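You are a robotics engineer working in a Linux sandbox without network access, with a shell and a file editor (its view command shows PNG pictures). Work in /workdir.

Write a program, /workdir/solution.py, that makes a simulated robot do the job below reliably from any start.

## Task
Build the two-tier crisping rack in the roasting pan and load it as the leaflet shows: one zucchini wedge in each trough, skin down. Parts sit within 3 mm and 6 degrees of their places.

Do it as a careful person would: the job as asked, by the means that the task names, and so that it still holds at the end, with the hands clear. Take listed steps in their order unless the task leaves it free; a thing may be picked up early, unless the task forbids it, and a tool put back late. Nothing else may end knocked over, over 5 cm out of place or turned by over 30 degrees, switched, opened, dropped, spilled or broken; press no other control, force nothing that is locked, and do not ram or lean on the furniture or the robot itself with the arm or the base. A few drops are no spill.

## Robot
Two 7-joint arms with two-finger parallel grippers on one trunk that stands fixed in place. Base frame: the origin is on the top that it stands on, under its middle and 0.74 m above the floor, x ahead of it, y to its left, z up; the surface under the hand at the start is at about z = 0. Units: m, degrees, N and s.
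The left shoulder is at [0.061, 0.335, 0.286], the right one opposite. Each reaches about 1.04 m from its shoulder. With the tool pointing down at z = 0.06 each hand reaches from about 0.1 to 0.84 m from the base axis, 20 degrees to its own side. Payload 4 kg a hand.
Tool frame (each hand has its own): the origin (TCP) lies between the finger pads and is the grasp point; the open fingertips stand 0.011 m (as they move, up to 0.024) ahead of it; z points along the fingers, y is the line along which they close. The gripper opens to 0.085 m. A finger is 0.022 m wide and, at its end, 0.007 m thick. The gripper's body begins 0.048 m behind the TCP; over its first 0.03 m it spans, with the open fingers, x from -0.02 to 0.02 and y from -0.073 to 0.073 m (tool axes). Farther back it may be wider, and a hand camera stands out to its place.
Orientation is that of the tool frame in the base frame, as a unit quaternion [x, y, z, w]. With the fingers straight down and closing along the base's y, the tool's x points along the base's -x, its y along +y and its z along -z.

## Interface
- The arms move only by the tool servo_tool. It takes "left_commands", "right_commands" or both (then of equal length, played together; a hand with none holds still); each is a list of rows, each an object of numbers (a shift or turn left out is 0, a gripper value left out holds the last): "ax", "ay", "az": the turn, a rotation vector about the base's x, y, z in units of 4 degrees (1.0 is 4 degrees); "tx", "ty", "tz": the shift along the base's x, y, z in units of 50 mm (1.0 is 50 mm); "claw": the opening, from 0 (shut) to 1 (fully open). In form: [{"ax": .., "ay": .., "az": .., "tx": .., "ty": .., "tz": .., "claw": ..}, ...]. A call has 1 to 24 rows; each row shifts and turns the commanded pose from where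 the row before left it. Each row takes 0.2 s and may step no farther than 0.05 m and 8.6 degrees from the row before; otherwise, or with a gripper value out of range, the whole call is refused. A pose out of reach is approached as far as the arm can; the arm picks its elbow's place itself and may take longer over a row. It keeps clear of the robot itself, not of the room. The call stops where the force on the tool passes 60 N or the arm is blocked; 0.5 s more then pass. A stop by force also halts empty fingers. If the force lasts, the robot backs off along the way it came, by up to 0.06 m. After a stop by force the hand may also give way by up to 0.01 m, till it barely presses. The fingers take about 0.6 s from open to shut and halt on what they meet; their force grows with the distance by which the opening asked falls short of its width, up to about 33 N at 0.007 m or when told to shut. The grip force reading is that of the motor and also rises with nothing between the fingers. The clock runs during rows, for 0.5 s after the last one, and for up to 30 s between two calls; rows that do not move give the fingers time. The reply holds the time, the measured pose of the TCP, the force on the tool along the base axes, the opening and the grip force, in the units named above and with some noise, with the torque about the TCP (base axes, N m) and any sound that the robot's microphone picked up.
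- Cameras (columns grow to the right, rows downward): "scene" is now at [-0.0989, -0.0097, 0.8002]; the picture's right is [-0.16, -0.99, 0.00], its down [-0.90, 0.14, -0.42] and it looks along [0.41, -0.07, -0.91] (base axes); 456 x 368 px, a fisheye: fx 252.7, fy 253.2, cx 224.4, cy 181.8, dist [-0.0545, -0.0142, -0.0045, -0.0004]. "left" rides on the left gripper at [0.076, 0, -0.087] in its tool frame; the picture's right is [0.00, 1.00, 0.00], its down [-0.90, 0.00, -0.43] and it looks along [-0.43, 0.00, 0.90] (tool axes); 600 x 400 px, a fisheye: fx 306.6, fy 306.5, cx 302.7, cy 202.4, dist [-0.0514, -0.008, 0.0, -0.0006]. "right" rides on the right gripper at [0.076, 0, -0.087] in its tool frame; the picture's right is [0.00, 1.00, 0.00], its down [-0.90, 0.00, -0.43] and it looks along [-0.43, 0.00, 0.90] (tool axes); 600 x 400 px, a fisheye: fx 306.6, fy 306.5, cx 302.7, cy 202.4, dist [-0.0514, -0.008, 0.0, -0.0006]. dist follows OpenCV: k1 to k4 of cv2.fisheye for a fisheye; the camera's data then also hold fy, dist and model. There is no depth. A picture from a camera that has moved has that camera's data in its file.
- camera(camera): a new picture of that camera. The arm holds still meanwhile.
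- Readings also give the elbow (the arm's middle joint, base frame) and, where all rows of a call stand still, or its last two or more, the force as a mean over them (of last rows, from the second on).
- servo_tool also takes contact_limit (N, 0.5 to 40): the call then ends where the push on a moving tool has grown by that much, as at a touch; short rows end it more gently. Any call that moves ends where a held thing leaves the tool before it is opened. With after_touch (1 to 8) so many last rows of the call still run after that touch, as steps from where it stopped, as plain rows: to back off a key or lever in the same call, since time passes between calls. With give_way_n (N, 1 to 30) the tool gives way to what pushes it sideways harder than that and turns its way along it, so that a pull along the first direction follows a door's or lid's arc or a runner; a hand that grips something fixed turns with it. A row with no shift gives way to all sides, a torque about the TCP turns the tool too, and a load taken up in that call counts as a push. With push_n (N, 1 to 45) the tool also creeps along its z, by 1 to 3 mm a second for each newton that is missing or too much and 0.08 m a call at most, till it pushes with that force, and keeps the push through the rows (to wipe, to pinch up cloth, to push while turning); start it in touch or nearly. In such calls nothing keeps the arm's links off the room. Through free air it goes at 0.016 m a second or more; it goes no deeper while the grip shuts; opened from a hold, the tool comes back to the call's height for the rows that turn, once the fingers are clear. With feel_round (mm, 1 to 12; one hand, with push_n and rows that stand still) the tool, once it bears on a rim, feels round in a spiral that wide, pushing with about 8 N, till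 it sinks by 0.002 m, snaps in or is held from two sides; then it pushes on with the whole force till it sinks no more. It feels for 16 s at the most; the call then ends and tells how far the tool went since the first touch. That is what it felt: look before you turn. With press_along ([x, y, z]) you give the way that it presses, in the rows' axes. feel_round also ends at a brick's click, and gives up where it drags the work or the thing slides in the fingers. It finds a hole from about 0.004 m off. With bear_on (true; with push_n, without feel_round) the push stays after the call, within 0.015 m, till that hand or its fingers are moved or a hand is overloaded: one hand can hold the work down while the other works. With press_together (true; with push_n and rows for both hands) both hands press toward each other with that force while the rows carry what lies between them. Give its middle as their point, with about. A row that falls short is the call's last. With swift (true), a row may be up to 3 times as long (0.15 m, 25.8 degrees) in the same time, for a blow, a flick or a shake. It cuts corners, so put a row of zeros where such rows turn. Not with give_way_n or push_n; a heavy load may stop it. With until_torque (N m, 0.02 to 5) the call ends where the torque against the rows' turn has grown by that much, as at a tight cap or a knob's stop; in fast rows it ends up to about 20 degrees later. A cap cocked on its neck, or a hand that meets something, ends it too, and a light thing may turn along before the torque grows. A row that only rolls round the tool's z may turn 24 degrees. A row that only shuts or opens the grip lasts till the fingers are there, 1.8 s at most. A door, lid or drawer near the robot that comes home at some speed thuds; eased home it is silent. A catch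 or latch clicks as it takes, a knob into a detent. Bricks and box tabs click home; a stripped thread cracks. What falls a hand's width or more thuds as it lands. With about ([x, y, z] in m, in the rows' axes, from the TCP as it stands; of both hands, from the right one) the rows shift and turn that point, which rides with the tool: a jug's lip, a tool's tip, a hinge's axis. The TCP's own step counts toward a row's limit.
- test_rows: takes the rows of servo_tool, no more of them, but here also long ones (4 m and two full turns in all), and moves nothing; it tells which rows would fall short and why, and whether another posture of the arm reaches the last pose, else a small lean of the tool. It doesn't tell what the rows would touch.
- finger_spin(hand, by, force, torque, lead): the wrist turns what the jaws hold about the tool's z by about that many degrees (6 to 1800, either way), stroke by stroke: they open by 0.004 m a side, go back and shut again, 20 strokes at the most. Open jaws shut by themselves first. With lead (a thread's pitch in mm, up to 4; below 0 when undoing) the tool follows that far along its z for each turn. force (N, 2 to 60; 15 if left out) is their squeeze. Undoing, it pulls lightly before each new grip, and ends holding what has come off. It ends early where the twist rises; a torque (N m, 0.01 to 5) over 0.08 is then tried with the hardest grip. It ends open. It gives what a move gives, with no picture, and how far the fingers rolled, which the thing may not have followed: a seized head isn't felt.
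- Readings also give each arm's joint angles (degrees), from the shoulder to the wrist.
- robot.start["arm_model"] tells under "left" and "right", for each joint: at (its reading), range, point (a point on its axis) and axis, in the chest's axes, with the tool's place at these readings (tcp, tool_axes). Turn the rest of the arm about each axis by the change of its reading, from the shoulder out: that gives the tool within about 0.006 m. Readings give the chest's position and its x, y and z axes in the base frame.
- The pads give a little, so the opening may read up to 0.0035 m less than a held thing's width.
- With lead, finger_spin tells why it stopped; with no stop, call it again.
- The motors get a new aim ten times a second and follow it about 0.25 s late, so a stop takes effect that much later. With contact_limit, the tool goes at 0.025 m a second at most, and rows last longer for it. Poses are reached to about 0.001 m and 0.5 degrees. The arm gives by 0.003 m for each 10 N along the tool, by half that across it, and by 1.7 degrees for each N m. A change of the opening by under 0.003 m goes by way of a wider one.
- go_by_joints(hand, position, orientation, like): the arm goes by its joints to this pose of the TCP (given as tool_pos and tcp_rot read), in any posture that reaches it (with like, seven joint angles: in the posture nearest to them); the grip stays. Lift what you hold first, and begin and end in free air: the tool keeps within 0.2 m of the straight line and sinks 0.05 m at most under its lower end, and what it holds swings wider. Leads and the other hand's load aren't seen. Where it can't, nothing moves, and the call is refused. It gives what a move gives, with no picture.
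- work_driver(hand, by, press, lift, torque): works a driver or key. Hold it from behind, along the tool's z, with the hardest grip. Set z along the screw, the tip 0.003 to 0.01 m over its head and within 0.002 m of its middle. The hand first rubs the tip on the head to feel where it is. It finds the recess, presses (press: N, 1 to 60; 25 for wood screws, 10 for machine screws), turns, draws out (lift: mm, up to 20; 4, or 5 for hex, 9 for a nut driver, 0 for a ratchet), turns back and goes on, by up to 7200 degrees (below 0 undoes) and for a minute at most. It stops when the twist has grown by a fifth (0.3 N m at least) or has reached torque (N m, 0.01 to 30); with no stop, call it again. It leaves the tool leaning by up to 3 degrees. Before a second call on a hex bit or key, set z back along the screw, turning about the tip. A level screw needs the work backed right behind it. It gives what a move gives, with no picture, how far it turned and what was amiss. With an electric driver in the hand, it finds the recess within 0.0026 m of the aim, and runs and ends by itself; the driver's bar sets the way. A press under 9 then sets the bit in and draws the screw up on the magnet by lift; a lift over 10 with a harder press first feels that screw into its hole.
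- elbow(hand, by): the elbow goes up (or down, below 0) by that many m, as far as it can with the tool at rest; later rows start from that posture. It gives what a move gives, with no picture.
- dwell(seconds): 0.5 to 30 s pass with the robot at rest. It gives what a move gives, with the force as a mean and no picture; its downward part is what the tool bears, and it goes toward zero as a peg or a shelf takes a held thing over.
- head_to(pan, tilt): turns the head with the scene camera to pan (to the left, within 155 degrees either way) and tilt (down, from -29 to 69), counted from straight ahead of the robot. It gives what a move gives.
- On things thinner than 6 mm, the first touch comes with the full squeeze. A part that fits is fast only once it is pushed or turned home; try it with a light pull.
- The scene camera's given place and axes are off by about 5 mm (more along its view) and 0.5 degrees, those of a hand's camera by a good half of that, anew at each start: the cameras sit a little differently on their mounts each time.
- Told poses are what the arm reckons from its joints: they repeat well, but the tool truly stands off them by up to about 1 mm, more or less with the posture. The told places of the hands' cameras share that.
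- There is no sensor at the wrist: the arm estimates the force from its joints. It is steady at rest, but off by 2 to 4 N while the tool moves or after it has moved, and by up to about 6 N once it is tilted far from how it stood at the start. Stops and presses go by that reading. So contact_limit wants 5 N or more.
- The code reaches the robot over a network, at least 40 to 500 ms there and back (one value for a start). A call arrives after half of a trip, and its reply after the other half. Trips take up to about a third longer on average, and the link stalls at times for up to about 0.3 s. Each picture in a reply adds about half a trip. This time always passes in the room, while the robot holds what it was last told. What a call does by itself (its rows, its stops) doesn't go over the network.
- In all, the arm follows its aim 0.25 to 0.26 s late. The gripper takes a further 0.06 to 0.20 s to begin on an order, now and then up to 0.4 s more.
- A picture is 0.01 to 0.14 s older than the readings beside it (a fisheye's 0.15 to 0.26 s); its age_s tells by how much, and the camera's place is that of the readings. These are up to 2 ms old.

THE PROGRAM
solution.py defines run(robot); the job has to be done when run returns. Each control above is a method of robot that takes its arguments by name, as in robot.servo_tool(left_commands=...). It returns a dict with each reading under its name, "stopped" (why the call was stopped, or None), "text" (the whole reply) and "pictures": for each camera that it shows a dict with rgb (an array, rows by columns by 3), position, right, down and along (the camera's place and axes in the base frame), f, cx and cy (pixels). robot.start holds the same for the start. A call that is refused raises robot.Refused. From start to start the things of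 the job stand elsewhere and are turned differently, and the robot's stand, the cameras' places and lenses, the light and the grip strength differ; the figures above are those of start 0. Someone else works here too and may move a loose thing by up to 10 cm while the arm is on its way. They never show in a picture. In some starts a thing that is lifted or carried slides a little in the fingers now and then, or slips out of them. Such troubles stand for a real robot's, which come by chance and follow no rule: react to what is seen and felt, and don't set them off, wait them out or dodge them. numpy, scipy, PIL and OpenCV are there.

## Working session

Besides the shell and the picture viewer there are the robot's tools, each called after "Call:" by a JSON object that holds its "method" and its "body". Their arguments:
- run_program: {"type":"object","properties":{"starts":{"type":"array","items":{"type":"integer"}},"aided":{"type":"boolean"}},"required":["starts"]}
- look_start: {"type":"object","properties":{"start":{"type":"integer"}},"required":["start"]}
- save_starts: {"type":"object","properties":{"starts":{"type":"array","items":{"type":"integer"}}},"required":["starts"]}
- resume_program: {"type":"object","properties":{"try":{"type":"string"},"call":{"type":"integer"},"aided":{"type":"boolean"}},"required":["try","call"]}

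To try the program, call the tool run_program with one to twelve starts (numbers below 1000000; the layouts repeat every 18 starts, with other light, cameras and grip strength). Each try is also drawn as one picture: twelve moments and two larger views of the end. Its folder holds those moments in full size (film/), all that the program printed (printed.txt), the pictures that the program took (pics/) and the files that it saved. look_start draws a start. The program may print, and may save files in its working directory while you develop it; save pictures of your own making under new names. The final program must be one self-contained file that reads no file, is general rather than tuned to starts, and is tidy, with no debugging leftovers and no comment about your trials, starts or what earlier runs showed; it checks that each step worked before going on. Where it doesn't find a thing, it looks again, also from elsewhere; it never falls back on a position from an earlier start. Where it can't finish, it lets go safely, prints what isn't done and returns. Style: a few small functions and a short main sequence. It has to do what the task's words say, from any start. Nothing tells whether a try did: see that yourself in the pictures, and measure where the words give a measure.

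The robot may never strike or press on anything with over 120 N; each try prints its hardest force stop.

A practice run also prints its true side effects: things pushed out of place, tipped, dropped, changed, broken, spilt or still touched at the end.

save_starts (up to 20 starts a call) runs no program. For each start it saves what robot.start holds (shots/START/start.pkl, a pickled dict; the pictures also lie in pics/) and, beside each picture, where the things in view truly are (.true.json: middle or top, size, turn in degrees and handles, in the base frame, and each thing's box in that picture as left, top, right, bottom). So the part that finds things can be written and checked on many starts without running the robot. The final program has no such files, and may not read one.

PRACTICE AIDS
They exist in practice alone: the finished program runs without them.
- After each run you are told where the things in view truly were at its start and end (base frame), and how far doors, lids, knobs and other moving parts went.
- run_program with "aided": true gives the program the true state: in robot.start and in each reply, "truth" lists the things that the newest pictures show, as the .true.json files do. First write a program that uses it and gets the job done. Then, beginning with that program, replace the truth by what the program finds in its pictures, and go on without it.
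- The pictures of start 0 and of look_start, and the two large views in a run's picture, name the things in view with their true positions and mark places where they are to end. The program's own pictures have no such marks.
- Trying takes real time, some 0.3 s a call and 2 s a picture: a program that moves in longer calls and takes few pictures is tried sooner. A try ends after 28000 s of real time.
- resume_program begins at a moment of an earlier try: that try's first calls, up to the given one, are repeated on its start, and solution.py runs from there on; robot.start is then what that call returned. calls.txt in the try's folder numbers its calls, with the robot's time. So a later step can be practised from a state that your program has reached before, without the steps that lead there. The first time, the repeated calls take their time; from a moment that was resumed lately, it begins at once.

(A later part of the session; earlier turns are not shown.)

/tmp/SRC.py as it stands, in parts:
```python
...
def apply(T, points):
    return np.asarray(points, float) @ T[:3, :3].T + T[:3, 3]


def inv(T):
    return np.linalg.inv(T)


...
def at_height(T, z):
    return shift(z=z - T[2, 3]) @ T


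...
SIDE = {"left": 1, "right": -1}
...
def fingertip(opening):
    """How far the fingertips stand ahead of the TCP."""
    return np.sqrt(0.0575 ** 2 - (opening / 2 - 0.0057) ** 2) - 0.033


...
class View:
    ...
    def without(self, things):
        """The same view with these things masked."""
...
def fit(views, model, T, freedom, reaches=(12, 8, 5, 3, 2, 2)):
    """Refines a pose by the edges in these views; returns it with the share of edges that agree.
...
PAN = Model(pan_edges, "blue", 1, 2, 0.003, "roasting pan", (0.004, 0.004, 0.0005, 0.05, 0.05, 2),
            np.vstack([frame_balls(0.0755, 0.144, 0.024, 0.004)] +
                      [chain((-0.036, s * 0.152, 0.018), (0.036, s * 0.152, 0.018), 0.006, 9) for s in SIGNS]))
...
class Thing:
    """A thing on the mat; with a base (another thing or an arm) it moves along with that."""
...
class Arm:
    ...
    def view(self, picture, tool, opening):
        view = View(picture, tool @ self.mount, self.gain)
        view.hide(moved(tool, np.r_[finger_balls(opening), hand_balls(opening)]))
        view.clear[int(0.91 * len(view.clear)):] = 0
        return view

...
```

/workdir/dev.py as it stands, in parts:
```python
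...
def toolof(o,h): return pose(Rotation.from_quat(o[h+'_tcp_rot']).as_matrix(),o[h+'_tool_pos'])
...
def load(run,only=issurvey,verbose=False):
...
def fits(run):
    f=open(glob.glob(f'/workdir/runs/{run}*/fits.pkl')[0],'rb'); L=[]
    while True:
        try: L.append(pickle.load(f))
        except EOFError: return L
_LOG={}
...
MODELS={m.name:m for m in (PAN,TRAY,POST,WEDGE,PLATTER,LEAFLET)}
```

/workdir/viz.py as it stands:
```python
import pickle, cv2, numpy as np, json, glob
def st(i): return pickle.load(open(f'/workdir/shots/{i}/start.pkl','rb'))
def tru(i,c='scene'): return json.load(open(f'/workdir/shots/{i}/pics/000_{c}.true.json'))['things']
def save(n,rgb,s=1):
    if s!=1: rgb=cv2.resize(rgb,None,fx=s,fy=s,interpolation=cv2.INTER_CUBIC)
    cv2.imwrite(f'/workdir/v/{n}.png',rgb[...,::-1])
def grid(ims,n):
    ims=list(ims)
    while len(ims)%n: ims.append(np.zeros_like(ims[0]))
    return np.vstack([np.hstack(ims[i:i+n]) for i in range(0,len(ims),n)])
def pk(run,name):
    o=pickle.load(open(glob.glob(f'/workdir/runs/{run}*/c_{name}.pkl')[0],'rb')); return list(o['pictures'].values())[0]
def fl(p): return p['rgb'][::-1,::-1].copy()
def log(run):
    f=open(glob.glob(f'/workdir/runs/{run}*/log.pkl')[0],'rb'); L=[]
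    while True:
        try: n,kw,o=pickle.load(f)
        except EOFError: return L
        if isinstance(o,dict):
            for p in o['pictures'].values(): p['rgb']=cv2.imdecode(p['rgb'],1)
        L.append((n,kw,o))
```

```bash
cd /workdir && rm /tmp/insp.pkl && cat >> dev.py <<'E'
def rawlog(run):
    f=open(glob.glob(f'/workdir/runs/{run}*/log.pkl')[0],'rb'); L=[]
    while True:
        try: L.append(pickle.load(f))
        except EOFError: return L
def getlog(run):
    if run not in _LOG: _LOG.clear(); _LOG[run]=rawlog(run)
    return _LOG[run]
def mkview(run,rec):
    n,cam,gain,tool,w=rec; o=getlog(run)[n][2]; hand,p=list(o['pictures'].items())[0]; p={**p,'rgb':cv2.imdecode(p['rgb'],1)}
    a=Arm.__new__(Arm); a.mount,a.gain=inv(tool)@cam,gain; v=a.view(p,tool,w); v.truth=o.get('truth',[]); v.tool=tool; v.hand=hand; v.n=n; v.w=w; return v
def inspections(runs):
    for run in runs:
        F=fits(run)
        for k,f in enumerate(F[:-1]):
            if f['name']=='roasting pan' and len(f['views'])>=2 and F[k+1]['name']=='tray' and F[k+1]['n']==f['n']:
                yield run,f,[mkview(run,r) for r in f['views']],[Thing(MODELS[n],T) for n,T,b in f['things'] if b],F[k+1]['after']
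R13=['013_start%d'%s for s in range(8)]
E
cat > t27.py <<'E'
from dev import *
res={}
for run,f,V,things,tr in inspections(R13):
    for v in V: v.cold=v.colour[...,2]-v.colour[...,0]
    W=[v.without(things) for v in V]; b=f['before']; s=run[9:]
    tp=[t for v in V for t in v.truth if t['name']=='roasting pan'][-1]['centre']
    tt=min([t['centre'] for v in V for t in v.truth if t['name']=='trough tray'],key=lambda c:np.linalg.norm(c-apply(tr,Z*0.024)))
    te=apply(tr,Z*0.024)-tt
    for name,m in (('blue',PAN),('grey',PAN._replace(channel='grey',contrast=4)),('cold',PAN._replace(channel='cold',contrast=2))):
        T,sh=fit(W,m,at_height(b,0),PAN.freedom)
        res.setdefault((s,V[0].hand,bool(tr[2,3]>0.03),name),[]).append(np.r_[(apply(T,Z*0.012)-tp-te)*1000,sh])
keys=sorted({k[:3] for k in res})
for k in keys:
    print(k,len(res[k+('blue',)]),*['| %s %s sd %.1f'%(nm,np.mean(res[k+(nm,)],0).round(1),np.std(res[k+(nm,)],0)[1]) for nm in('blue','grey','cold')])
E
time python3 t27.py
```

```text
('0', 'left', False) 3 | blue [-0.1  2.4 -0.3  0.8] sd 0.2 | grey [-1.3  0.9 -0.3  0.6] sd 0.1 | cold [-0.6  1.2 -0.   0.7] sd 0.1
('0', 'left', True) 5 | blue [-1.9  1.5  0.2  0.6] sd 1.3 | grey [-1.   0.5  0.2  0.7] sd 0.2 | cold [0.2 0.7 0.2 0.6] sd 0.3
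('0', 'right', False) 2 | blue [ 0.2  0.8 -0.   0.7] sd 0.1 | grey [-0.7  0.3  0.1  0.6] sd 0.1 | cold [-0.1  0.   0.3  0.8] sd 0.1
('0', 'right', True) 4 | blue [-1.6  0.7  0.5  0.6] sd 0.8 | grey [-0.7  0.3  0.4  0.7] sd 0.1 | cold [0.1 0.2 0.4 0.7] sd 0.1
('1', 'left', False) 4 | blue [0.9 1.5 0.8 0.6] sd 0.2 | grey [-0.2  0.4  0.9  0.6] sd 0.3 | cold [ 0.3 -0.2  1.2  0.7] sd 0.6
('1', 'left', True) 6 | blue [-0.4  0.3  1.   0.8] sd 1.7 | grey [0.7 0.2 0.9 1. ] sd 0.4 | cold [0.7 0.1 0.9 0.9] sd 0.4
('1', 'right', False) 2 | blue [-0.3 -0.3 -0.1  0.7] sd 0.0 | grey [-1.2  0.1  0.   0.6] sd 0.3 | cold [-0.4 -0.1  0.3  0.8] sd 0.2
('1', 'right', True) 1 | blue [-0.3 -0.6 -0.   0.8] sd 0.0 | grey [ 0.7  0.5 -0.   0.9] sd 0.0 | cold [ 0.7  0.5 -0.1  1. ] sd 0.0
('2', 'left', False) 5 | blue [0.1 1.6 0.5 0.8] sd 0.2 | grey [-0.7  0.6  0.6  0.6] sd 0.3 | cold [-0.   0.9  0.9  0.7] sd 0.3
('2', 'right', False) 2 | blue [ 0.1  1.1 -0.3  0.8] sd 0.2 | grey [-0.9 -0.1 -0.3  0.6] sd 0.1 | cold [-0.1  0.2  0.1  0.8] sd 0.0
('2', 'right', True) 4 | blue [ 0.3  1.7 -0.   0.8] sd 0.3 | grey [ 1.2  0.6 -0.   0.9] sd 0.3 | cold [ 1.3  0.6 -0.1  0.9] sd 0.3
('3', 'left', False) 1 | blue [-0.1  1.9  0.3  0.7] sd 0.0 | grey [-1.6  0.4  0.1  0.6] sd 0.0 | cold [-0.9  0.9  0.5  0.6] sd 0.0
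('3', 'right', False) 18 | blue [ 0.4  1.6 -0.6  0.8] sd 0.2 | grey [-0.8  0.5 -0.5  0.6] sd 0.2 | cold [ 0.3  0.7 -0.1  0.8] sd 0.2
('4', 'left', False) 19 | blue [0.1 1.5 0.1 0.7] sd 0.3 | grey [-0.8  0.3  0.1  0.6] sd 0.4 | cold [-0.2  0.5  0.4  0.7] sd 0.4
('4', 'left', True) 2 | blue [-0.3  1.6  0.4  0.8] sd 0.1 | grey [0.4 0.1 0.3 0.9] sd 0.3 | cold [ 0.4 -0.1  0.4  0.8] sd 0.4
('5', 'left', False) 4 | blue [-0.2  0.7  0.1  0.8] sd 0.4 | grey [-1.6 -0.1 -0.   0.6] sd 0.4 | cold [-1.1 -0.1  0.1  0.7] sd 0.4
('5', 'left', True) 6 | blue [-0.6  0.2 -0.1  0.9] sd 0.3 | grey [ 0.1  0.5 -0.1  0.9] sd 0.2 | cold [ 0.1  0.4 -0.1  0.9] sd 0.2
('5', 'right', False) 2 | blue [-0.4  0.8 -0.1  0.7] sd 0.5 | grey [-1.5 -0.3 -0.1  0.6] sd 0.5 | cold [-0.7 -0.4  0.1  0.8] sd 0.5
('5', 'right', True) 10 | blue [-0.5 -0.1  0.3  0.8] sd 1.0 | grey [0.3 0.1 0.2 0.9] sd 0.3 | cold [0.3 0.  0.2 0.9] sd 0.2
('6', 'left', False) 7 | blue [ 0.3  2.3 -0.1  0.7] sd 0.1 | grey [-1.3  0.6 -0.3  0.6] sd 0.1 | cold [-0.7  1.  -0.1  0.6] sd 0.3
('6', 'left', True) 7 | blue [-1.   2.3  0.4  0.6] sd 0.3 | grey [0.1 0.5 0.3 0.9] sd 0.2 | cold [0.1 0.5 0.4 0.8] sd 0.4
('6', 'right', False) 2 | blue [ 0.1 -0.8 -0.3  0.7] sd 0.3 | grey [-0.9  0.1 -0.1  0.6] sd 0.3 | cold [-0.7 -0.1 -0.   0.6] sd 0.3
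('6', 'right', True) 4 | blue [-0.7  0.   0.2  0.7] sd 0.9 | grey [0.3 0.3 0.1 0.9] sd 0.2 | cold [0.2 0.1 0.2 0.9] sd 0.1
('7', 'left', False) 1 | blue [0.2 1.2 0.1 0.8] sd 0.0 | grey [-0.9  0.2  0.1  0.6] sd 0.0 | cold [0.4 0.4 0.3 0.7] sd 0.0
('7', 'left', True) 1 | blue [-0.2  1.5  0.2  0.8] sd 0.0 | grey [0.7 0.3 0.1 0.9] sd 0.0 | cold [0.6 0.3 0.1 0.9] sd 0.0
('7', 'right', False) 6 | blue [-0.1 -0.2 -0.5  0.7] sd 0.3 | grey [-0.5 -0.2  0.1  0.7] sd 0.3 | cold [-0.2 -0.2  0.1  0.8] sd 0.3
('7', 'right', True) 12 | blue [ 0.2 -0.5  0.   0.8] sd 0.9 | grey [ 1.   0.3 -0.1  0.9] sd 0.3 | cold [ 1.   0.2 -0.1  0.9] sd 0.3
real	0m9.311s
user	0m8.936s
sys	0m0.506s
```

```bash
cd /workdir && cat > t28.py <<'E'
from dev import *
import re
for run in (R13 if len(sys.argv)<2 else [os.path.basename(p) for p in sorted(glob.glob('runs/%s*'%sys.argv[1]))]):
    F=fits(run); L=getlog(run)
    for k,f in enumerate(F[:-1]):
        g=F[k+1]
        if f['name']=='tray' and len(f['views'])==1 and g['n']==f['n'] and g['name'] in('wedge','post') and g['freedom'] is not None and not g['held']:
            hand=list(L[f['n']][2]['pictures'])[0]
            # release call: last claw row before
            i=max(j for j in range(f['n']-8,f['n']-2) if L[j][0]=='servo_tool' and 'claw' in L[j][1][hand+'_commands'][0] and L[j][1][hand+'_commands'][0]['claw']<0.9)
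            tool=inv(f['before'])@toolof(L[i][2],hand); seat=(inv(f['before'])@g['before'])[:3,3]; s=np.sign(seat[1])
            d=(inv(f['before'])@f['after'])[:3,3]*1000
            tip=apply(tool,Z*fingertip(0.031)); roll=np.degrees(np.arcsin(-tool[1,2]))*s
            e=inv(f['after'])@g['after']
            print(run[9:],f['n'],hand[0],g['name'][0],'U' if f['before'][2,3]>0.03 else 'L','seat %3.0f'%(abs(seat[1])*1000),'roll %4.1f lean %3.0f'%(roll,np.degrees(np.arcsin(tool[0,2]))),'tip dy %4.1f x %3.0f z %4.1f'%((tip[1]-seat[1])*s*1000,tip[0]*1000,tip[2]*1000),'| tray x %4.1f y %4.1f'%(d[0],d[1]*s),'| part x %4.1f y %4.1f'%((e[0,3]-seat[0])*1000,(e[1,3]-seat[1])*s*1000))
E
python3 t28.py > /tmp/o.txt; grep "seat  36" /tmp/o.txt; echo; grep "seat  87" /tmp/o.txt | cut -c1-120| awk 'NR%2==0'; echo; grep "seat 120" /tmp/o.txt
```

```text
0 809 l w U seat  36 roll  3.8 lean   7 tip dy  0.8 x  -2 z 18.4 | tray x  0.1 y -0.1 | part x -3.3 y  1.4
1 213 l w L seat  36 roll  4.6 lean  -1 tip dy  0.4 x   0 z 14.5 | tray x -0.0 y  0.5 | part x  0.6 y -0.1
2 288 r w L seat  36 roll  4.8 lean  -7 tip dy -0.0 x  19 z 15.6 | tray x -0.1 y  0.3 | part x -0.3 y  1.2
2 1203 r w U seat  36 roll  4.8 lean -14 tip dy  0.8 x  22 z 16.8 | tray x -0.1 y  0.1 | part x  0.9 y  0.5
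3 240 r w L seat  36 roll  6.3 lean  -1 tip dy  0.2 x   1 z 16.3 | tray x -0.1 y -0.2 | part x -0.1 y  0.7
4 1256 l w U seat  36 roll  5.1 lean  -7 tip dy  0.4 x  20 z 16.3 | tray x  0.1 y -0.5 | part x -0.2 y  1.0
4 1285 l w U seat  36 roll  4.1 lean -14 tip dy  0.5 x  31 z 16.7 | tray x -0.1 y -0.5 | part x -0.3 y  0.4
5 179 r w L seat  36 roll  4.8 lean   0 tip dy -0.7 x   1 z 15.1 | tray x -0.0 y -0.2 | part x -0.4 y -0.0
6 177 r w L seat  36 roll  3.9 lean  -5 tip dy  1.1 x -10 z 15.3 | tray x  0.0 y -0.0 | part x  0.7 y -0.2
6 827 r w U seat  36 roll  4.0 lean  -6 tip dy -0.5 x  40 z 16.0 | tray x -0.0 y -0.1 | part x -1.1 y  1.1
7 243 r w L seat  36 roll  4.9 lean  -6 tip dy  0.3 x -12 z 15.7 | tray x -0.4 y -0.1 | part x -0.1 y -0.6
7 1233 r w U seat  36 roll  4.5 lean  20 tip dy -0.3 x  20 z 17.1 | tray x  0.1 y -0.3 | part x  1.3 y  0.2

0 149 l w L seat  87 roll  1.6 lean  -0 tip dy  0.4 x  -1 z 14.2 | tray x  0.4 y -0.2 | part x -1.4 y  1.9
0 547 l w U seat  87 roll -0.1 lean  -0 tip dy  1.0 x  -9 z 13.6 | tray x  0.1 y -0.3 | part x  0.2 y  2.0
1 153 l w L seat  87 roll -0.4 lean  -7 tip dy  0.5 x   1 z 13.5 | tray x  0.1 y -0.3 | part x  0.4 y  0.5
2 866 l w U seat  87 roll -0.4 lean   1 tip dy  0.1 x  21 z 13.0 | tray x -0.5 y  0.1 | part x  1.4 y  0.2
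3 210 l w L seat  87 roll  0.8 lean  -0 tip dy  0.1 x  -0 z 14.3 | tray x -0.2 y  0.2 | part x  0.2 y  0.9
4 153 l w L seat  87 roll  0.0 lean  -7 tip dy  0.5 x  11 z 13.9 | tray x  0.2 y  0.0 | part x  1.9 y  1.1
5 120 l w L seat  87 roll -0.4 lean  -1 tip dy  0.1 x   0 z 13.8 | tray x -0.1 y  0.0 | part x  0.0 y -0.5
6 118 r w L seat  87 roll -0.8 lean   1 tip dy -0.6 x   1 z 13.4 | tray x -0.1 y  0.2 | part x -0.4 y -2.2
6 575 r w U seat  87 roll -0.1 lean  -0 tip dy  0.8 x  10 z 13.0 | tray x -0.3 y -0.4 | part x  0.7 y -0.1
7 184 r w L seat  87 roll  1.4 lean  -2 tip dy -0.5 x  -0 z 14.0 | tray x  0.3 y  0.3 | part x -1.4 y  1.9

0 301 l p L seat 120 roll  0.0 lean   0 tip dy -1.4 x  49 z 25.3 | tray x  0.5 y -0.3 | part x -0.5 y -0.2
0 329 l p L seat 120 roll  0.2 lean  -0 tip dy -1.0 x -48 z 22.3 | tray x  0.1 y  0.2 | part x  0.2 y  0.2
0 358 l p L seat 120 roll -0.0 lean  -0 tip dy  0.6 x  48 z 25.5 | tray x  0.0 y -0.0 | part x  0.1 y  0.5
0 387 l p L seat 120 roll 14.1 lean -26 tip dy -4.7 x -55 z 26.5 | tray x  0.4 y  0.2 | part x  0.1 y -0.4
1 278 l p L seat 120 roll -0.8 lean  -0 tip dy -0.5 x -48 z 25.9 | tray x  0.0 y -0.1 | part x  0.1 y -0.2
1 334 l p L seat 120 roll -0.7 lean  -0 tip dy -0.9 x  48 z 26.8 | tray x -0.2 y  0.1 | part x  0.4 y -0.2
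1 364 r p L seat 120 roll 25.6 lean  15 tip dy -6.5 x -44 z 27.6 | tray x -0.2 y -0.1 | part x  0.8 y -0.1
2 326 r p L seat 120 roll  0.2 lean  -0 tip dy -0.2 x  48 z 25.1 | tray x  0.4 y -0.2 | part x -0.8 y -0.1
2 355 r p L seat 120 roll 13.3 lean  -7 tip dy -3.3 x -50 z 25.0 | tray x -0.3 y  0.4 | part x  0.7 y  0.1
2 383 r p L seat 120 roll 12.8 lean  -7 tip dy -3.5 x  46 z 25.2 | tray x -0.4 y -0.2 | part x  0.8 y -0.2
4 659 r p L seat 120 roll -0.1 lean  -0 tip dy  0.1 x -48 z 24.4 | tray x  0.1 y  0.1 | part x  0.2 y -0.1
4 688 r p L seat 120 roll  0.2 lean  -0 tip dy -0.8 x  48 z 24.7 | tray x -0.0 y  0.3 | part x  0.1 y -0.9
4 718 l p L seat 120 roll 13.4 lean  -7 tip dy -3.0 x  47 z 26.3 | tray x  0.5 y -0.0 | part x  0.1 y -0.3
4 1122 r p L seat 120 roll -47.5 lean -25 tip dy  3.0 x -50 z 37.8 | tray x  0.5 y  0.0 | part x -0.2 y  0.7
5 301 l p L seat 120 roll  1.5 lean  -1 tip dy -1.6 x  47 z 26.4 | tray x  0.0 y -0.3 | part x  0.1 y -0.4
5 331 r p L seat 120 roll 23.3 lean  13 tip dy -7.1 x -44 z 29.1 | tray x -0.0 y  0.1 | part x  0.5 y -0.3
6 327 l p L seat 120 roll -0.2 lean  -0 tip dy -1.5 x -47 z 24.2 | tray x  0.0 y  0.3 | part x  1.3 y -0.4
6 384 l p L seat 120 roll -12.9 lean  -8 tip dy  3.5 x -50 z 26.1 | tray x  0.2 y -0.3 | part x  0.4 y  0.4
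7 365 l p L seat 120 roll  0.9 lean  -0 tip dy -3.2 x  48 z 25.3 | tray x  0.2 y -0.2 | part x  0.4 y -0.3
7 393 l p L seat 120 roll 13.0 lean  -8 tip dy -2.5 x -49 z 27.0 | tray x -0.0 y -0.4 | part x  0.2 y -0.1
7 423 l p L seat 120 roll 12.6 lean  -7 tip dy -2.6 x  47 z 25.9 | tray x  0.1 y -0.0 | part x  0.2 y -0.3
7 452 l p L seat 120 roll -25.6 lean -14 tip dy  6.5 x -52 z 28.3 | tray x  0.0 y  0.3 | part x -0.2 y -0.3
```

```bash
cd /workdir && sed -i "s/seat=(inv(f\['before'\])@g\['before'\])/seat=(inv(f['after'])@g['before'])/" t28.py && python3 t28.py > /tmp/o.txt; grep "seat  36" /tmp/o.txt | sort -k21 -n | cut -c1-125; echo; grep -v "seat  36" /tmp/o.txt | awk '{x=$(NF-8);y=$(NF-6); if (x*x+y*y>0.5) print}'
```

```text
0 179 r w L seat  36 roll  3.5 lean  -0 tip dy  0.6 x   1 z 14.2 | tray x -0.0 y -4.0 | part x  0.2 y  0.9
0 207 r w L seat  36 roll  5.2 lean  -6 tip dy -0.5 x  21 z 16.0 | tray x  0.3 y -1.0 | part x  0.8 y -0.5
0 576 r w U seat  36 roll  4.7 lean  -1 tip dy  1.1 x -20 z 14.9 | tray x  0.8 y  0.8 | part x  0.0 y  0.2
0 809 l w U seat  36 roll  3.8 lean   7 tip dy  0.7 x  -2 z 18.4 | tray x  0.1 y -0.1 | part x -3.2 y  1.3
1 182 r w L seat  36 roll  5.3 lean   2 tip dy  0.2 x   0 z 15.4 | tray x  0.0 y -3.2 | part x -0.2 y -0.8
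1 213 l w L seat  36 roll  4.6 lean  -1 tip dy  0.9 x   0 z 14.5 | tray x -0.0 y  0.5 | part x  0.4 y  0.4
1 573 l w U seat  36 roll 16.6 lean  -6 tip dy  1.4 x  12 z 19.1 | tray x -0.3 y  0.9 | part x  1.2 y  0.8
1 818 l w U seat  36 roll  6.1 lean -13 tip dy  0.0 x  22 z 16.6 | tray x -0.1 y  0.8 | part x  0.4 y -1.2
2 1136 r w U seat  36 roll -0.9 lean  -6 tip dy -1.1 x  20 z 14.5 | tray x -0.1 y -1.3 | part x -1.5 y -0.1
2 1203 r w U seat  36 roll  4.8 lean -14 tip dy  0.9 x  22 z 16.8 | tray x -0.1 y  0.1 | part x  0.6 y  0.6
2 257 l w L seat  36 roll  5.4 lean  -1 tip dy  0.9 x   0 z 16.0 | tray x  0.3 y -2.8 | part x  1.0 y -0.7
2 288 r w L seat  36 roll  4.8 lean  -7 tip dy  0.3 x  19 z 15.6 | tray x -0.1 y  0.3 | part x -0.4 y  1.5
3 240 r w L seat  36 roll  6.3 lean  -1 tip dy  0.0 x   1 z 16.3 | tray x -0.1 y -0.2 | part x -0.2 y  0.6
3 269 l w L seat  36 roll  5.7 lean  -8 tip dy -0.9 x -11 z 15.8 | tray x  0.1 y -2.1 | part x -0.7 y -0.4
4 1256 l w U seat  36 roll  5.1 lean  -7 tip dy -0.1 x  20 z 16.3 | tray x  0.1 y -0.5 | part x -0.1 y  0.5
4 1285 l w U seat  36 roll  4.1 lean -14 tip dy  0.0 x  31 z 16.7 | tray x -0.1 y -0.5 | part x -0.4 y -0.1
4 182 l w L seat  36 roll  5.2 lean  -5 tip dy -0.0 x  12 z 15.9 | tray x  0.2 y -2.9 | part x  1.2 y -0.1
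4 210 l w L seat  36 roll  5.2 lean -13 tip dy -0.2 x  22 z 16.9 | tray x  0.1 y -0.8 | part x  1.3 y  1.3
5 179 r w L seat  36 roll  4.8 lean   0 tip dy -1.0 x   1 z 15.1 | tray x -0.0 y -0.2 | part x -0.5 y -0.3
5 208 l w L seat  36 roll  4.8 lean  -0 tip dy -0.4 x   0 z 14.7 | tray x -0.1 y -1.7 | part x  0.6 y -0.7
5 937 l w U seat  36 roll  5.3 lean -14 tip dy  0.4 x  20 z 17.5 | tray x -0.2 y -2.1 | part x -1.2 y  0.0
6 177 r w L seat  36 roll  3.9 lean  -5 tip dy  1.1 x -10 z 15.3 | tray x  0.0 y -0.0 | part x  0.7 y -0.3
6 206 l w L seat  36 roll  4.6 lean   0 tip dy -0.3 x  -1 z 14.3 | tray x -0.3 y -1.6 | part x  0.1 y -2.1
6 797 l w U seat  36 roll  5.3 lean  -2 tip dy -0.1 x  -0 z 15.5 | tray x  0.0 y  1.0 | part x -0.3 y  1.7
6 827 r w U seat  36 roll  4.0 lean  -6 tip dy -0.5 x  40 z 16.0 | tray x -0.0 y -0.1 | part x -1.1 y  1.0
7 1233 r w U seat  36 roll  4.5 lean  20 tip dy -0.6 x  20 z 17.1 | tray x  0.1 y -0.3 | part x  1.4 y -0.2
7 213 r w L seat  36 roll  5.2 lean  -0 tip dy -0.2 x   1 z 14.5 | tray x -0.1 y -3.5 | part x  0.4 y -0.2
7 243 r w L seat  36 roll  4.9 lean  -6 tip dy  0.2 x -12 z 15.7 | tray x -0.4 y -0.1 | part x -0.5 y -0.7
7 968 l w U seat  36 roll -0.6 lean  -7 tip dy -2.1 x  19 z 14.4 | tray x -0.3 y -3.2 | part x -1.3 y  0.1

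1 306 l p L seat 120 roll  1.5 lean  -0 tip dy -2.8 x  48 z 25.5 | tray x  0.0 y -1.8 | part x  0.3 y -0.4
2 201 l w L seat  87 roll -0.6 lean  -1 tip dy  0.7 x   1 z 13.9 | tray x  0.6 y  4.5 | part x -1.8 y -2.4
2 412 l p L seat 120 roll -24.7 lean -14 tip dy  5.4 x -50 z 28.5 | tray x  0.5 y -4.3 | part x  0.3 y  1.5
2 896 r w U seat  87 roll -10.5 lean  -6 tip dy -0.6 x  10 z 17.0 | tray x -0.1 y -1.1 | part x -0.3 y -0.8
3 336 l p L seat 120 roll  2.2 lean  -0 tip dy -3.7 x -48 z 25.3 | tray x  0.1 y -1.8 | part x  0.4 y -0.3
4 1227 l w U seat  87 roll  0.6 lean -15 tip dy  0.3 x  10 z 15.0 | tray x  0.1 y -0.9 | part x -1.2 y  0.3
5 273 l p L seat 120 roll  3.7 lean  -1 tip dy -4.0 x -49 z 26.7 | tray x  0.5 y -2.2 | part x -0.0 y -0.2
5 360 r p L seat 120 roll 25.6 lean  14 tip dy -5.5 x  52 z 27.4 | tray x -0.4 y -0.6 | part x  0.3 y  0.2
5 492 l w U seat  87 roll -0.2 lean  -7 tip dy -0.3 x   1 z 14.6 | tray x -0.4 y -1.2 | part x  0.6 y  1.7
5 520 l w U seat  87 roll  0.0 lean  -7 tip dy  0.7 x   1 z 13.8 | tray x  0.5 y -0.8 | part x -0.7 y  0.4
6 355 l p L seat 120 roll  1.8 lean  -0 tip dy -2.0 x  49 z 25.4 | tray x -0.3 y -1.7 | part x  0.3 y -0.3
6 414 r p L seat 120 roll 30.3 lean   0 tip dy -8.7 x  48 z 24.6 | tray x  0.3 y  0.8 | part x  0.1 y -0.1
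6 604 r w U seat  87 roll  0.2 lean  -7 tip dy  0.3 x  -0 z 13.8 | tray x -1.0 y -1.0 | part x -0.2 y  0.4
```

```bash
cd /workdir && cat > t29.py <<'E'
from dev import *
def show(run,a,b,name,hand=None,near=None):
    L=getlog(run)
    for i in range(a,b+1):
        n,kw,o=L[i]
        if not isinstance(o,dict): print(i,n,o); continue
        h=hand or ('left' if 'left_commands' in kw or kw.get('hand')=='left' or kw.get('camera')=='left' else 'right')
        ts=[(t['centre'],t.get('yaw'),t.get('tilt')) for t in o.get('truth',[]) if t['name']==name and (near is None or np.hypot(*(np.array(t['centre'][:2])-near))<0.06)]
        rows=kw.get(h+'_commands',[])
        print(i,n[:6],h[0],len(rows),rows[0].get('claw','') if rows else '',o.get(h+'_tool_pos',''),o.get(h+'_grip_width',''),o.get(h+'_contact_force',''),(o.get('stopped') or '')[:30],ts)
if __name__=='__main__':
    show(sys.argv[1],int(sys.argv[2]),int(sys.argv[3]),sys.argv[4],near=None if len(sys.argv)<6 else np.array(eval(sys.argv[5])))
E
python3 t29.py 013_start0 168 179 "trough tray" "(0.3,-0.125)"; python3 - <<'E'
import sys; sys.path.insert(0,'/workdir')
from dev import *
L=getlog('013_start0'); print(L[175][2]['text'][:900]); print(L[179][2]['truth'][0])
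E
```

```text
168 camera r 0      [([0.308, -0.126, 0.028], -89.0, 0)]
169 servo_ r 3  [0.308, -0.0841, 0.0818] 0.0299 [0.5, -0.4, 0.3]  [([0.308, -0.126, 0.028], -89.0, 0)]
170 dwell r 0  [0.308, -0.084, 0.0814] 0.0299 [1.3, 0.1, -0.2]  [([0.308, -0.126, 0.028], -89.0, 0)]
171 camera r 0      [([0.308, -0.126, 0.028], -89.0, 0)]
172 servo_ r 1  [0.3072, -0.0848, 0.0769] 0.0299 [-0.4, 1.0, 1.4]  [([0.308, -0.126, 0.028], -89.0, 0)]
173 servo_ r 6  [0.3073, -0.0862, 0.0485] 0.0299 [-0.4, 0.2, 1.3]  [([0.308, -0.126, 0.028], -89.0, 0)]
174 servo_ r 5  [0.3074, -0.087, 0.0413] 0.0299 [1.0, -0.3, 0.1]  [([0.308, -0.126, 0.028], -89.0, 0)]
175 servo_ r 2 0.38823529411764707 [0.3074, -0.087, 0.0414] 0.0331 [1.2, -0.6, 0.5]  [([0.308, -0.13, 0.028], -89.0, 0)]
176 servo_ r 6  [0.3075, -0.0811, 0.1117] 0.0331 [0.0, 0.1, -0.3]  [([0.308, -0.13, 0.028], -89.0, 0)]
177 servo_ r 2 1.0 [0.3075, -0.0814, 0.1115] 0.0853 [-0.2, 0.2, 0.0]  [([0.308, -0.13, 0.028], -89.0, 0)]
178 dwell r 0  [0.3075, -0.0814, 0.1115] 0.0853 [-0.3, 0.1, 0.1]  [([0.308, -0.13, 0.028], -89.0, 0)]
179 camera r 0      [([0.308, -0.13, 0.028], -89.0, 0)]
t: 273.9
left_tool_pos: [0.2698, 0.58, 0.33]
left_tcp_rot: [1.0, 0.001, 0.002, 0.0]
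left_contact_force: [-2.0, -1.4, 1.3]
left_mean force: [-2.03, -1.15, 1.37]
left_ft_torque: [0.02, -0.6, 0.11]
left_grip_width: 0.0853
left_grasp_force: 0.1
left_joint angles: [-43.9, 2.3, 6.8, 99.9, -0.5, 77.6, 50.7]
left_elbow: [0.069, 0.3459, 0.706]
right_tool_pos: [0.3074, -0.087, 0.0414]
right_tcp_rot: [0.999, 0.011, -0.001, 0.031]
right_contact_force: [1.2, -0.6, 0.5]
right_mean force: [1.11, -0.52, 0.46]
right_ft_torque: [-0.09, 0.38, -0.07]
right_grip_width: 0.0331
right_grasp_force: 0.0
right_joint angles: [61.7, 34.3, 20.9, 123.0, -19.4, 28.3, -25.3]
right_elbow: [0.179, -0.122, 0.632]
right joints allow a turn about the tool's z of: [200.0, -290.0]
chest position: [-0.0001, -0.0, 0.2859]
chest axes: [[1.0, 0.0, 0.0], [0.0, 1.0, 0.0], [0.0, 0.0, 1.0]]
head pan, tilt: [0.0, 68.0]
{'name': 'roasting pan', 'centre': [0.308, -0.127, 0.012], 'size': [0.316, 0.142, 0.024], 'yaw': -89.0, 'tilt': 0, 'foot_top_z': [0.0, 0.024]}
```

```bash
cd /workdir && cat > t30.py <<'E'
from dev import *
out=[]
for run in R13:
    L=getlog(run); last={}; cmd={}
    for i,(n,kw,o) in enumerate(L):
        if not isinstance(o,dict) or 'left_tool_pos' not in o: continue
        for h in SIDE:
            r=kw.get(h+'_commands')
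            if r and 'claw' in r[0]:
                w=r[0]['claw']*0.085
                tr=lambda o:[t['centre'][1] for t in o.get('truth',[]) if t['name']=='trough tray' and abs(t['centre'][1]-o[h+'_tool_pos'][1])<0.14 and abs(t['centre'][0]-o[h+'_tool_pos'][0])<0.07]
                a,b=tr(last),tr(o)
                sh=max([abs(x-y) for x,y in zip(a,b)]+[0]) if len(a)==len(b) else -1
                out.append((run[9:],i,round(cmd.get(h,0),4),last[h+'_grip_width'],round(w,4),o[h+'_grip_width'],round(o['t']-last['t'],1),round(sh*1000)))
                cmd[h]=w
        last=o
import collections
G=collections.defaultdict(list)
for r in out: G[(r[0],r[2],r[4])].append(r)
for k,v in sorted(G.items()):
    if k[1:]==(0.0262,0.033): print(k,[(r[3],r[6],r[7]) for r in v])
    elif k[0] in '04' and k[2]<0.08: print(k,sorted({r[6] for r in v}),sorted({r[7] for r in v}))
E
python3 t30.py
```

```text
('0', 0.0, 0.0) [0.9, 1.0] [0]
('0', 0.0, 0.018) [1.2, 1.3, 1.4] [0, 1]
('0', 0.0, 0.027) [1.2, 1.3, 1.6] [0]
('0', 0.022, 0.0) [1.2, 1.3, 1.5, 1.6] [0, 1]
('0', 0.023, 0.023) [0.9, 1.0] [0]
('0', 0.0262, 0.033) [(0.0304, 1.4, 0), (0.0299, 1.2, 0), (0.0299, 1.4, 4), (0.0304, 0.9, 1), (0.0299, 1.5, 0), (0.0304, 1.0, 0), (0.0304, 1.5, 1), (0.0281, 2.0, 0)]
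('0', 0.0262, 0.0333) [1.4] [0]
('0', 0.028, 0.0) [1.1, 1.2, 1.4] [0]
('0', 0.036, 0.0262) [1.2, 1.3, 1.4] [0]
('0', 0.036, 0.042) [1.6] [0]
('0', 0.085, 0.0) [1.9, 2.3] [0]
('0', 0.085, 0.022) [1.5, 1.7, 1.8, 1.9, 2.0] [0]
('0', 0.085, 0.023) [1.6] [0]
('0', 0.085, 0.028) [1.6, 1.7, 1.9, 2.1] [0]
('0', 0.085, 0.036) [1.4, 1.5, 1.7, 1.9, 2.3] [0]
('1', 0.0262, 0.033) [(0.0305, 0.9, 0), (0.0305, 0.9, 0), (0.0305, 1.0, 4), (0.0305, 1.0, 0), (0.0305, 1.0, 0), (0.0305, 1.5, 1), (0.0281, 1.2, 1), (0.0305, 1.4, 1)]
('2', 0.0262, 0.033) [(0.03, 1.5, 4), (0.03, 1.2, 0), (0.03, 1.5, 3), (0.03, 1.2, 0), (0.03, 1.5, 0), (0.0287, 1.2, 2), (0.0287, 1.2, 2), (0.03, 1.2, 0)]
('3', 0.0262, 0.033) [(0.0304, 1.8, 0), (0.0304, 1.4, 0), (0.0304, 1.4, 0), (0.0301, 1.9, 2)]
('4', 0.0, 0.0) [1.2, 1.3, 1.4] [0]
('4', 0.0, 0.018) [1.5, 1.6, 1.9] [0, 1]
('4', 0.0, 0.0244) [1.4] [0]
('4', 0.0, 0.027) [1.4, 1.5, 1.6, 1.9] [0]
('4', 0.022, 0.0) [1.4, 1.5, 1.6] [0, 1]
('4', 0.023, 0.023) [1.2, 1.3] [0]
('4', 0.0262, 0.033) [(0.0304, 1.3, 0), (0.028, 1.4, 0), (0.0304, 1.2, 3), (0.03, 1.2, 1), (0.03, 1.4, 1), (0.0304, 1.7, 1), (0.03, 1.3, 0), (0.0304, 1.2, 0)]
('4', 0.028, 0.0) [1.4, 1.5, 1.6, 1.8] [0]
('4', 0.036, 0.0262) [1.4, 1.5, 1.6, 1.7, 2.1, 2.2] [0]
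('4', 0.085, 0.0) [2.3, 2.4, 2.6, 2.7] [0]
('4', 0.085, 0.022) [2.3, 2.4] [0]
('4', 0.085, 0.023) [2.1, 2.3, 2.5] [0]
('4', 0.085, 0.028) [2.1, 2.2, 2.4, 2.5, 2.6] [0]
('4', 0.085, 0.036) [2.1, 2.3, 2.4] [0]
('5', 0.0262, 0.033) [(0.0304, 1.1, 0), (0.0304, 1.2, 0), (0.0304, 1.0, 0), (0.0304, 1.3, 2), (0.0304, 1.1, 2), (0.0304, 1.6, 1), (0.0304, 1.5, 2)]
('6', 0.0262, 0.033) [(0.0304, 1.1, 0), (0.0304, 1.1, 0), (0.0284, 1.2, 0), (0.0304, 1.1, 2), (0.03, 1.1, 0), (0.0304, 1.0, 1), (0.0304, 1.6, 1), (0.0304, 1.1, 0)]
('7', 0.0262, 0.033) [(0.0304, 1.3, 0), (0.0304, 1.7, 0), (0.0304, 1.7, 3), (0.0304, 1.2, 0), (0.0304, 1.3, 0), (0.0304, 1.2, 1), (0.0296, 1.7, 5), (0.0304, 1.7, 1)]
```

```bash
cd /workdir && cat > xrel.py <<'E'
def run(robot):
    tr=lambda o:[t['centre'] for t in o.get('truth',[]) if t['name'] in('trough tray',) and abs(t['centre'][0]-0.308)<0.01 and abs(t['centre'][1]+0.125)<0.03]
    print(tr(robot.start), robot.start['t'])
    for w in WS:
        o=robot.servo_tool(right_commands=[{'claw':x/0.085} for x in w])
        print(w,o['t'],o['right_grip_width'],o['right_grasp_force'],o['right_contact_force'],tr(o))
E
(echo "WS=[[0.034],[0.0375],[0.041]]"; cat xrel.py) > solution.py
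```

```text
(no output)
```

Call:
{"method": "resume_program", "body": {"try": "013_start0", "call": 174, "aided": true}}

```text
start 0: the program ran to its end; ended at 276 s after 3 calls; force stops 0; side effects: none; picture: runs/014_start0/film.png
truly, at the start (base frame, m): roasting pan middle [0.308, -0.127, 0.012], turned -89.0 degrees; trough tray middle [0.28, -0.45, 0.036], turned -90.0 degrees; zucchini wedge middle [0.201, 0.275, 0.029], turned 83.0 degrees; zucchini wedge middle [0.141, 0.134, 0.015], turned 13.0 degrees; zucchini wedge middle [0.239, 0.191, 0.029], turned -74.0 degrees; zucchini wedge middle [0.446, -0.051, 0.015], turned -31.0 degrees; trough tray middle [0.418, -0.45, 0.036], turned -90.0 degrees; zucchini wedge middle [0.448, 0.319, 0.015], turned 36.0 degrees; zucchini wedge middle [0.279, 0.103, 0.028], turned -74.0 degrees; zucchini wedge middle [0.328, 0.354, 0.023], turned -31.0 degrees; zucchini wedge middle [0.439, 0.089, 0.03], turned -34.0 degrees; rack post middle [0.202, -0.287, 0.037], turned 118.0 degrees; rack post middle [0.127, -0.131, 0.037], turned 111.0 degrees; rack post middle [0.148, -0.179, 0.037], turned -105.0 degrees; rack post middle [0.144, -0.323, 0.037], turned 140.0 degrees; leaflet middle [0.612, -0.022, 0.133], turned -92.0 degrees
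truly, at the end (base frame, m): roasting pan middle [0.308, -0.127, 0.012], turned -89.0 degrees; trough tray middle [0.28, -0.45, 0.036], turned -90.0 degrees; zucchini wedge middle [0.201, 0.275, 0.029], turned 83.0 degrees; zucchini wedge middle [0.307, -0.093, 0.026], turned -89.0 degrees; zucchini wedge middle [0.239, 0.191, 0.029], turned -74.0 degrees; zucchini wedge middle [0.308, -0.218, 0.026], turned 91.0 degrees; trough tray middle [0.308, -0.13, 0.028], turned -89.0 degrees; zucchini wedge middle [0.448, 0.319, 0.015], turned 36.0 degrees; zucchini wedge middle [0.279, 0.103, 0.028], turned -74.0 degrees; zucchini wedge middle [0.328, 0.354, 0.023], turned -31.0 degrees; zucchini wedge middle [0.306, -0.042, 0.026], turned -89.0 degrees; rack post middle [0.202, -0.287, 0.037], turned 118.0 degrees; rack post middle [0.127, -0.131, 0.037], turned 111.0 degrees; rack post middle [0.148, -0.179, 0.037], turned -105.0 degrees; rack post middle [0.144, -0.323, 0.037], turned 140.0 degrees; draining platter middle [0.32, 0.175, 0.008], turned -90.0 degrees
[[0.308, -0.126, 0.028]] 272.5
[0.034] 273.6 0.0339 0.0 [1.2, -0.7, 0.4] [[0.308, -0.13, 0.028]]
[0.0375] 274.9 0.038 0.0 [1.2, -0.6, 0.4] [[0.308, -0.13, 0.028]]
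[0.041] 276.1 0.0412 0.0 [0.8, -0.7, 0.5] [[0.308, -0.13, 0.028]]
```

```bash
cd /workdir && (echo "WS=[[0.0270,0.0278,0.0286,0.0294,0.0302,0.031,0.0318,0.0326],[0.036],[0.0395],[0.043],[0.0465]]"; cat xrel.py) > solution.py
```

```text
(no output)
```

Call:
{"method": "resume_program", "body": {"try": "013_start0", "call": 174, "aided": true}}

```text
start 0: the program ran to its end; ended at 279 s after 5 calls; force stops 0; side effects: ck tray1 is still touched; picture: runs/015_start0/film.png
truly, at the start (base frame, m): roasting pan middle [0.308, -0.127, 0.012], turned -89.0 degrees; trough tray middle [0.28, -0.45, 0.036], turned -90.0 degrees; zucchini wedge middle [0.201, 0.275, 0.029], turned 83.0 degrees; zucchini wedge middle [0.141, 0.134, 0.015], turned 13.0 degrees; zucchini wedge middle [0.239, 0.191, 0.029], turned -74.0 degrees; zucchini wedge middle [0.446, -0.051, 0.015], turned -31.0 degrees; trough tray middle [0.418, -0.45, 0.036], turned -90.0 degrees; zucchini wedge middle [0.448, 0.319, 0.015], turned 36.0 degrees; zucchini wedge middle [0.279, 0.103, 0.028], turned -74.0 degrees; zucchini wedge middle [0.328, 0.354, 0.023], turned -31.0 degrees; zucchini wedge middle [0.439, 0.089, 0.03], turned -34.0 degrees; rack post middle [0.202, -0.287, 0.037], turned 118.0 degrees; rack post middle [0.127, -0.131, 0.037], turned 111.0 degrees; rack post middle [0.148, -0.179, 0.037], turned -105.0 degrees; rack post middle [0.144, -0.323, 0.037], turned 140.0 degrees; leaflet middle [0.612, -0.022, 0.133], turned -92.0 degrees
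truly, at the end (base frame, m): roasting pan middle [0.308, -0.127, 0.012], turned -89.0 degrees; trough tray middle [0.28, -0.45, 0.036], turned -90.0 degrees; zucchini wedge middle [0.201, 0.275, 0.029], turned 83.0 degrees; zucchini wedge middle [0.307, -0.093, 0.026], turned -89.0 degrees; zucchini wedge middle [0.239, 0.191, 0.029], turned -74.0 degrees; zucchini wedge middle [0.308, -0.219, 0.026], turned 91.0 degrees; trough tray middle [0.308, -0.131, 0.028], turned -89.0 degrees; zucchini wedge middle [0.448, 0.319, 0.015], turned 36.0 degrees; zucchini wedge middle [0.279, 0.103, 0.028], turned -74.0 degrees; zucchini wedge middle [0.328, 0.354, 0.023], turned -31.0 degrees; zucchini wedge middle [0.306, -0.043, 0.026], turned -89.0 degrees; rack post middle [0.202, -0.287, 0.037], turned 118.0 degrees; rack post middle [0.127, -0.131, 0.037], turned 111.0 degrees; rack post middle [0.148, -0.179, 0.037], turned -105.0 degrees; rack post middle [0.144, -0.323, 0.037], turned 140.0 degrees; draining platter middle [0.32, 0.175, 0.008], turned -90.0 degrees
[[0.308, -0.126, 0.028]] 272.5
[0.027, 0.0278, 0.0286, 0.0294, 0.0302, 0.031, 0.0318, 0.0326] 275.3 0.0371 0.1 [0.8, -0.6, 0.7] [[0.308, -0.13, 0.028]]
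[0.036] 276.1 0.0412 0.0 [0.7, -0.5, 0.6] [[0.308, -0.13, 0.028]]
[0.0395] 277.4 0.0391 0.0 [0.5, -0.5, 0.5] [[0.308, -0.13, 0.028]]
[0.043] 278.6 0.0432 0.0 [0.4, -0.5, 0.4] [[0.308, -0.13, 0.028]]
[0.0465] 279.4 0.0461 0.0 [0.4, 0.9, 0.4] [[0.308, -0.131, 0.028]]
```

```bash
cd /workdir && (echo "WS=[[0.0355],[0.0355],[0.0355,0.0355,0.0355]]"; cat xrel.py) > solution.py
```

```text
(no output)
```

Call:
{"method": "resume_program", "body": {"try": "013_start0", "call": 174, "aided": true}}

```text
start 0: the program ran to its end; ended at 276 s after 3 calls; force stops 0; side effects: none; picture: runs/016_start0/film.png
truly, at the start (base frame, m): roasting pan middle [0.308, -0.127, 0.012], turned -89.0 degrees; trough tray middle [0.28, -0.45, 0.036], turned -90.0 degrees; zucchini wedge middle [0.201, 0.275, 0.029], turned 83.0 degrees; zucchini wedge middle [0.141, 0.134, 0.015], turned 13.0 degrees; zucchini wedge middle [0.239, 0.191, 0.029], turned -74.0 degrees; zucchini wedge middle [0.446, -0.051, 0.015], turned -31.0 degrees; trough tray middle [0.418, -0.45, 0.036], turned -90.0 degrees; zucchini wedge middle [0.448, 0.319, 0.015], turned 36.0 degrees; zucchini wedge middle [0.279, 0.103, 0.028], turned -74.0 degrees; zucchini wedge middle [0.328, 0.354, 0.023], turned -31.0 degrees; zucchini wedge middle [0.439, 0.089, 0.03], turned -34.0 degrees; rack post middle [0.202, -0.287, 0.037], turned 118.0 degrees; rack post middle [0.127, -0.131, 0.037], turned 111.0 degrees; rack post middle [0.148, -0.179, 0.037], turned -105.0 degrees; rack post middle [0.144, -0.323, 0.037], turned 140.0 degrees; leaflet middle [0.612, -0.022, 0.133], turned -92.0 degrees
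truly, at the end (base frame, m): roasting pan middle [0.308, -0.127, 0.012], turned -89.0 degrees; trough tray middle [0.28, -0.45, 0.036], turned -90.0 degrees; zucchini wedge middle [0.201, 0.275, 0.029], turned 83.0 degrees; zucchini wedge middle [0.307, -0.093, 0.026], turned -89.0 degrees; zucchini wedge middle [0.239, 0.191, 0.029], turned -74.0 degrees; zucchini wedge middle [0.308, -0.218, 0.026], turned 91.0 degrees; trough tray middle [0.308, -0.13, 0.028], turned -89.0 degrees; zucchini wedge middle [0.448, 0.319, 0.015], turned 36.0 degrees; zucchini wedge middle [0.279, 0.103, 0.028], turned -74.0 degrees; zucchini wedge middle [0.328, 0.354, 0.023], turned -31.0 degrees; zucchini wedge middle [0.306, -0.042, 0.026], turned -89.0 degrees; rack post middle [0.202, -0.287, 0.037], turned 118.0 degrees; rack post middle [0.127, -0.131, 0.037], turned 111.0 degrees; rack post middle [0.148, -0.179, 0.037], turned -105.0 degrees; rack post middle [0.144, -0.323, 0.037], turned 140.0 degrees; draining platter middle [0.32, 0.175, 0.008], turned -90.0 degrees
[[0.308, -0.126, 0.028]] 272.5
[0.0355] 273.6 0.036 0.0 [1.2, -0.7, 0.4] [[0.308, -0.13, 0.028]]
[0.0355] 274.4 0.036 0.0 [1.3, -0.7, 0.5] [[0.308, -0.13, 0.028]]
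[0.0355, 0.0355, 0.0355] 275.6 0.036 0.0 [1.2, -0.4, 0.6] [[0.308, -0.13, 0.028]]
```

```bash
cd /workdir && cat > xrel.py <<'E'
def run(robot):
    tr=lambda o:[(t['centre'],t['tilt']) for t in o.get('truth',[]) if t['name'] in('trough tray','zucchini wedge') and abs(t['centre'][0]-0.308)<0.01 and abs(t['centre'][1]+0.11)<0.03]
    print(tr(robot.start), robot.start['t'])
    for w in WS:
        o=robot.servo_tool(right_commands=w)
        print(o['t'],o['right_tool_pos'],o['right_grip_width'],o['right_grasp_force'],o['right_contact_force'],tr(o))
C=lambda w,**k:dict(claw=w/0.085,**k)
E
(cat xrel.py; echo "WS=[[dict(tz=0.06)],[C(0.034)],[C(0.0375)],[C(0.041)]]") > solution.py
```

```text
(no output)
```

Call:
{"method": "resume_program", "body": {"try": "013_start0", "call": 174, "aided": true}}

```text
start 0: the program ran to its end; ended at 277 s after 4 calls; force stops 0; side effects: none; picture: runs/017_start0/film.png
truly, at the start (base frame, m): roasting pan middle [0.308, -0.127, 0.012], turned -89.0 degrees; trough tray middle [0.28, -0.45, 0.036], turned -90.0 degrees; zucchini wedge middle [0.201, 0.275, 0.029], turned 83.0 degrees; zucchini wedge middle [0.141, 0.134, 0.015], turned 13.0 degrees; zucchini wedge middle [0.239, 0.191, 0.029], turned -74.0 degrees; zucchini wedge middle [0.446, -0.051, 0.015], turned -31.0 degrees; trough tray middle [0.418, -0.45, 0.036], turned -90.0 degrees; zucchini wedge middle [0.448, 0.319, 0.015], turned 36.0 degrees; zucchini wedge middle [0.279, 0.103, 0.028], turned -74.0 degrees; zucchini wedge middle [0.328, 0.354, 0.023], turned -31.0 degrees; zucchini wedge middle [0.439, 0.089, 0.03], turned -34.0 degrees; rack post middle [0.202, -0.287, 0.037], turned 118.0 degrees; rack post middle [0.127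, -0.131, 0.037], turned 111.0 degrees; rack post middle [0.148, -0.179, 0.037], turned -105.0 degrees; rack post middle [0.144, -0.323, 0.037], turned 140.0 degrees; leaflet middle [0.612, -0.022, 0.133], turned -92.0 degrees
truly, at the end (base frame, m): roasting pan middle [0.308, -0.127, 0.012], turned -89.0 degrees; trough tray middle [0.28, -0.45, 0.036], turned -90.0 degrees; zucchini wedge middle [0.201, 0.275, 0.029], turned 83.0 degrees; zucchini wedge middle [0.307, -0.092, 0.026], turned -89.0 degrees; zucchini wedge middle [0.239, 0.191, 0.029], turned -74.0 degrees; zucchini wedge middle [0.308, -0.217, 0.026], turned 91.0 degrees; trough tray middle [0.308, -0.129, 0.028], turned -89.0 degrees; zucchini wedge middle [0.448, 0.319, 0.015], turned 36.0 degrees; zucchini wedge middle [0.279, 0.103, 0.028], turned -74.0 degrees; zucchini wedge middle [0.328, 0.354, 0.023], turned -31.0 degrees; zucchini wedge middle [0.306, -0.041, 0.026], turned -89.0 degrees; rack post middle [0.202, -0.287, 0.037], turned 118.0 degrees; rack post middle [0.127, -0.131, 0.037], turned 111.0 degrees; rack post middle [0.148, -0.179, 0.037], turned -105.0 degrees; rack post middle [0.144, -0.323, 0.037], turned 140.0 degrees; draining platter middle [0.32, 0.175, 0.008], turned -90.0 degrees
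[([0.307, -0.088, 0.032], 2), ([0.308, -0.126, 0.028], 0)] 272.5
273.2 [0.3075, -0.0868, 0.0446] 0.0299 14.5 [1.1, -0.9, -0.5] [([0.307, -0.088, 0.036], 2), ([0.308, -0.126, 0.028], 0)]
274.4 [0.3075, -0.0871, 0.0445] 0.0339 0.0 [0.9, -0.8, 0.7] [([0.307, -0.092, 0.026], 0), ([0.308, -0.129, 0.028], 0)]
275.7 [0.3075, -0.087, 0.0444] 0.038 0.0 [0.2, -0.2, 0.8] [([0.307, -0.092, 0.026], 0), ([0.308, -0.129, 0.028], 0)]
276.9 [0.3076, -0.087, 0.0442] 0.0412 0.0 [0.2, -0.3, 0.0] [([0.307, -0.092, 0.026], 0), ([0.308, -0.129, 0.028], 0)]
```

```bash
cd /workdir && (cat xrel.py; echo "WS=[[dict(tz=0.04,ax=-1.25,ty=0.04)],[C(0.034)],[C(0.0375)]]") > solution.py
```

```text
(no output)
```

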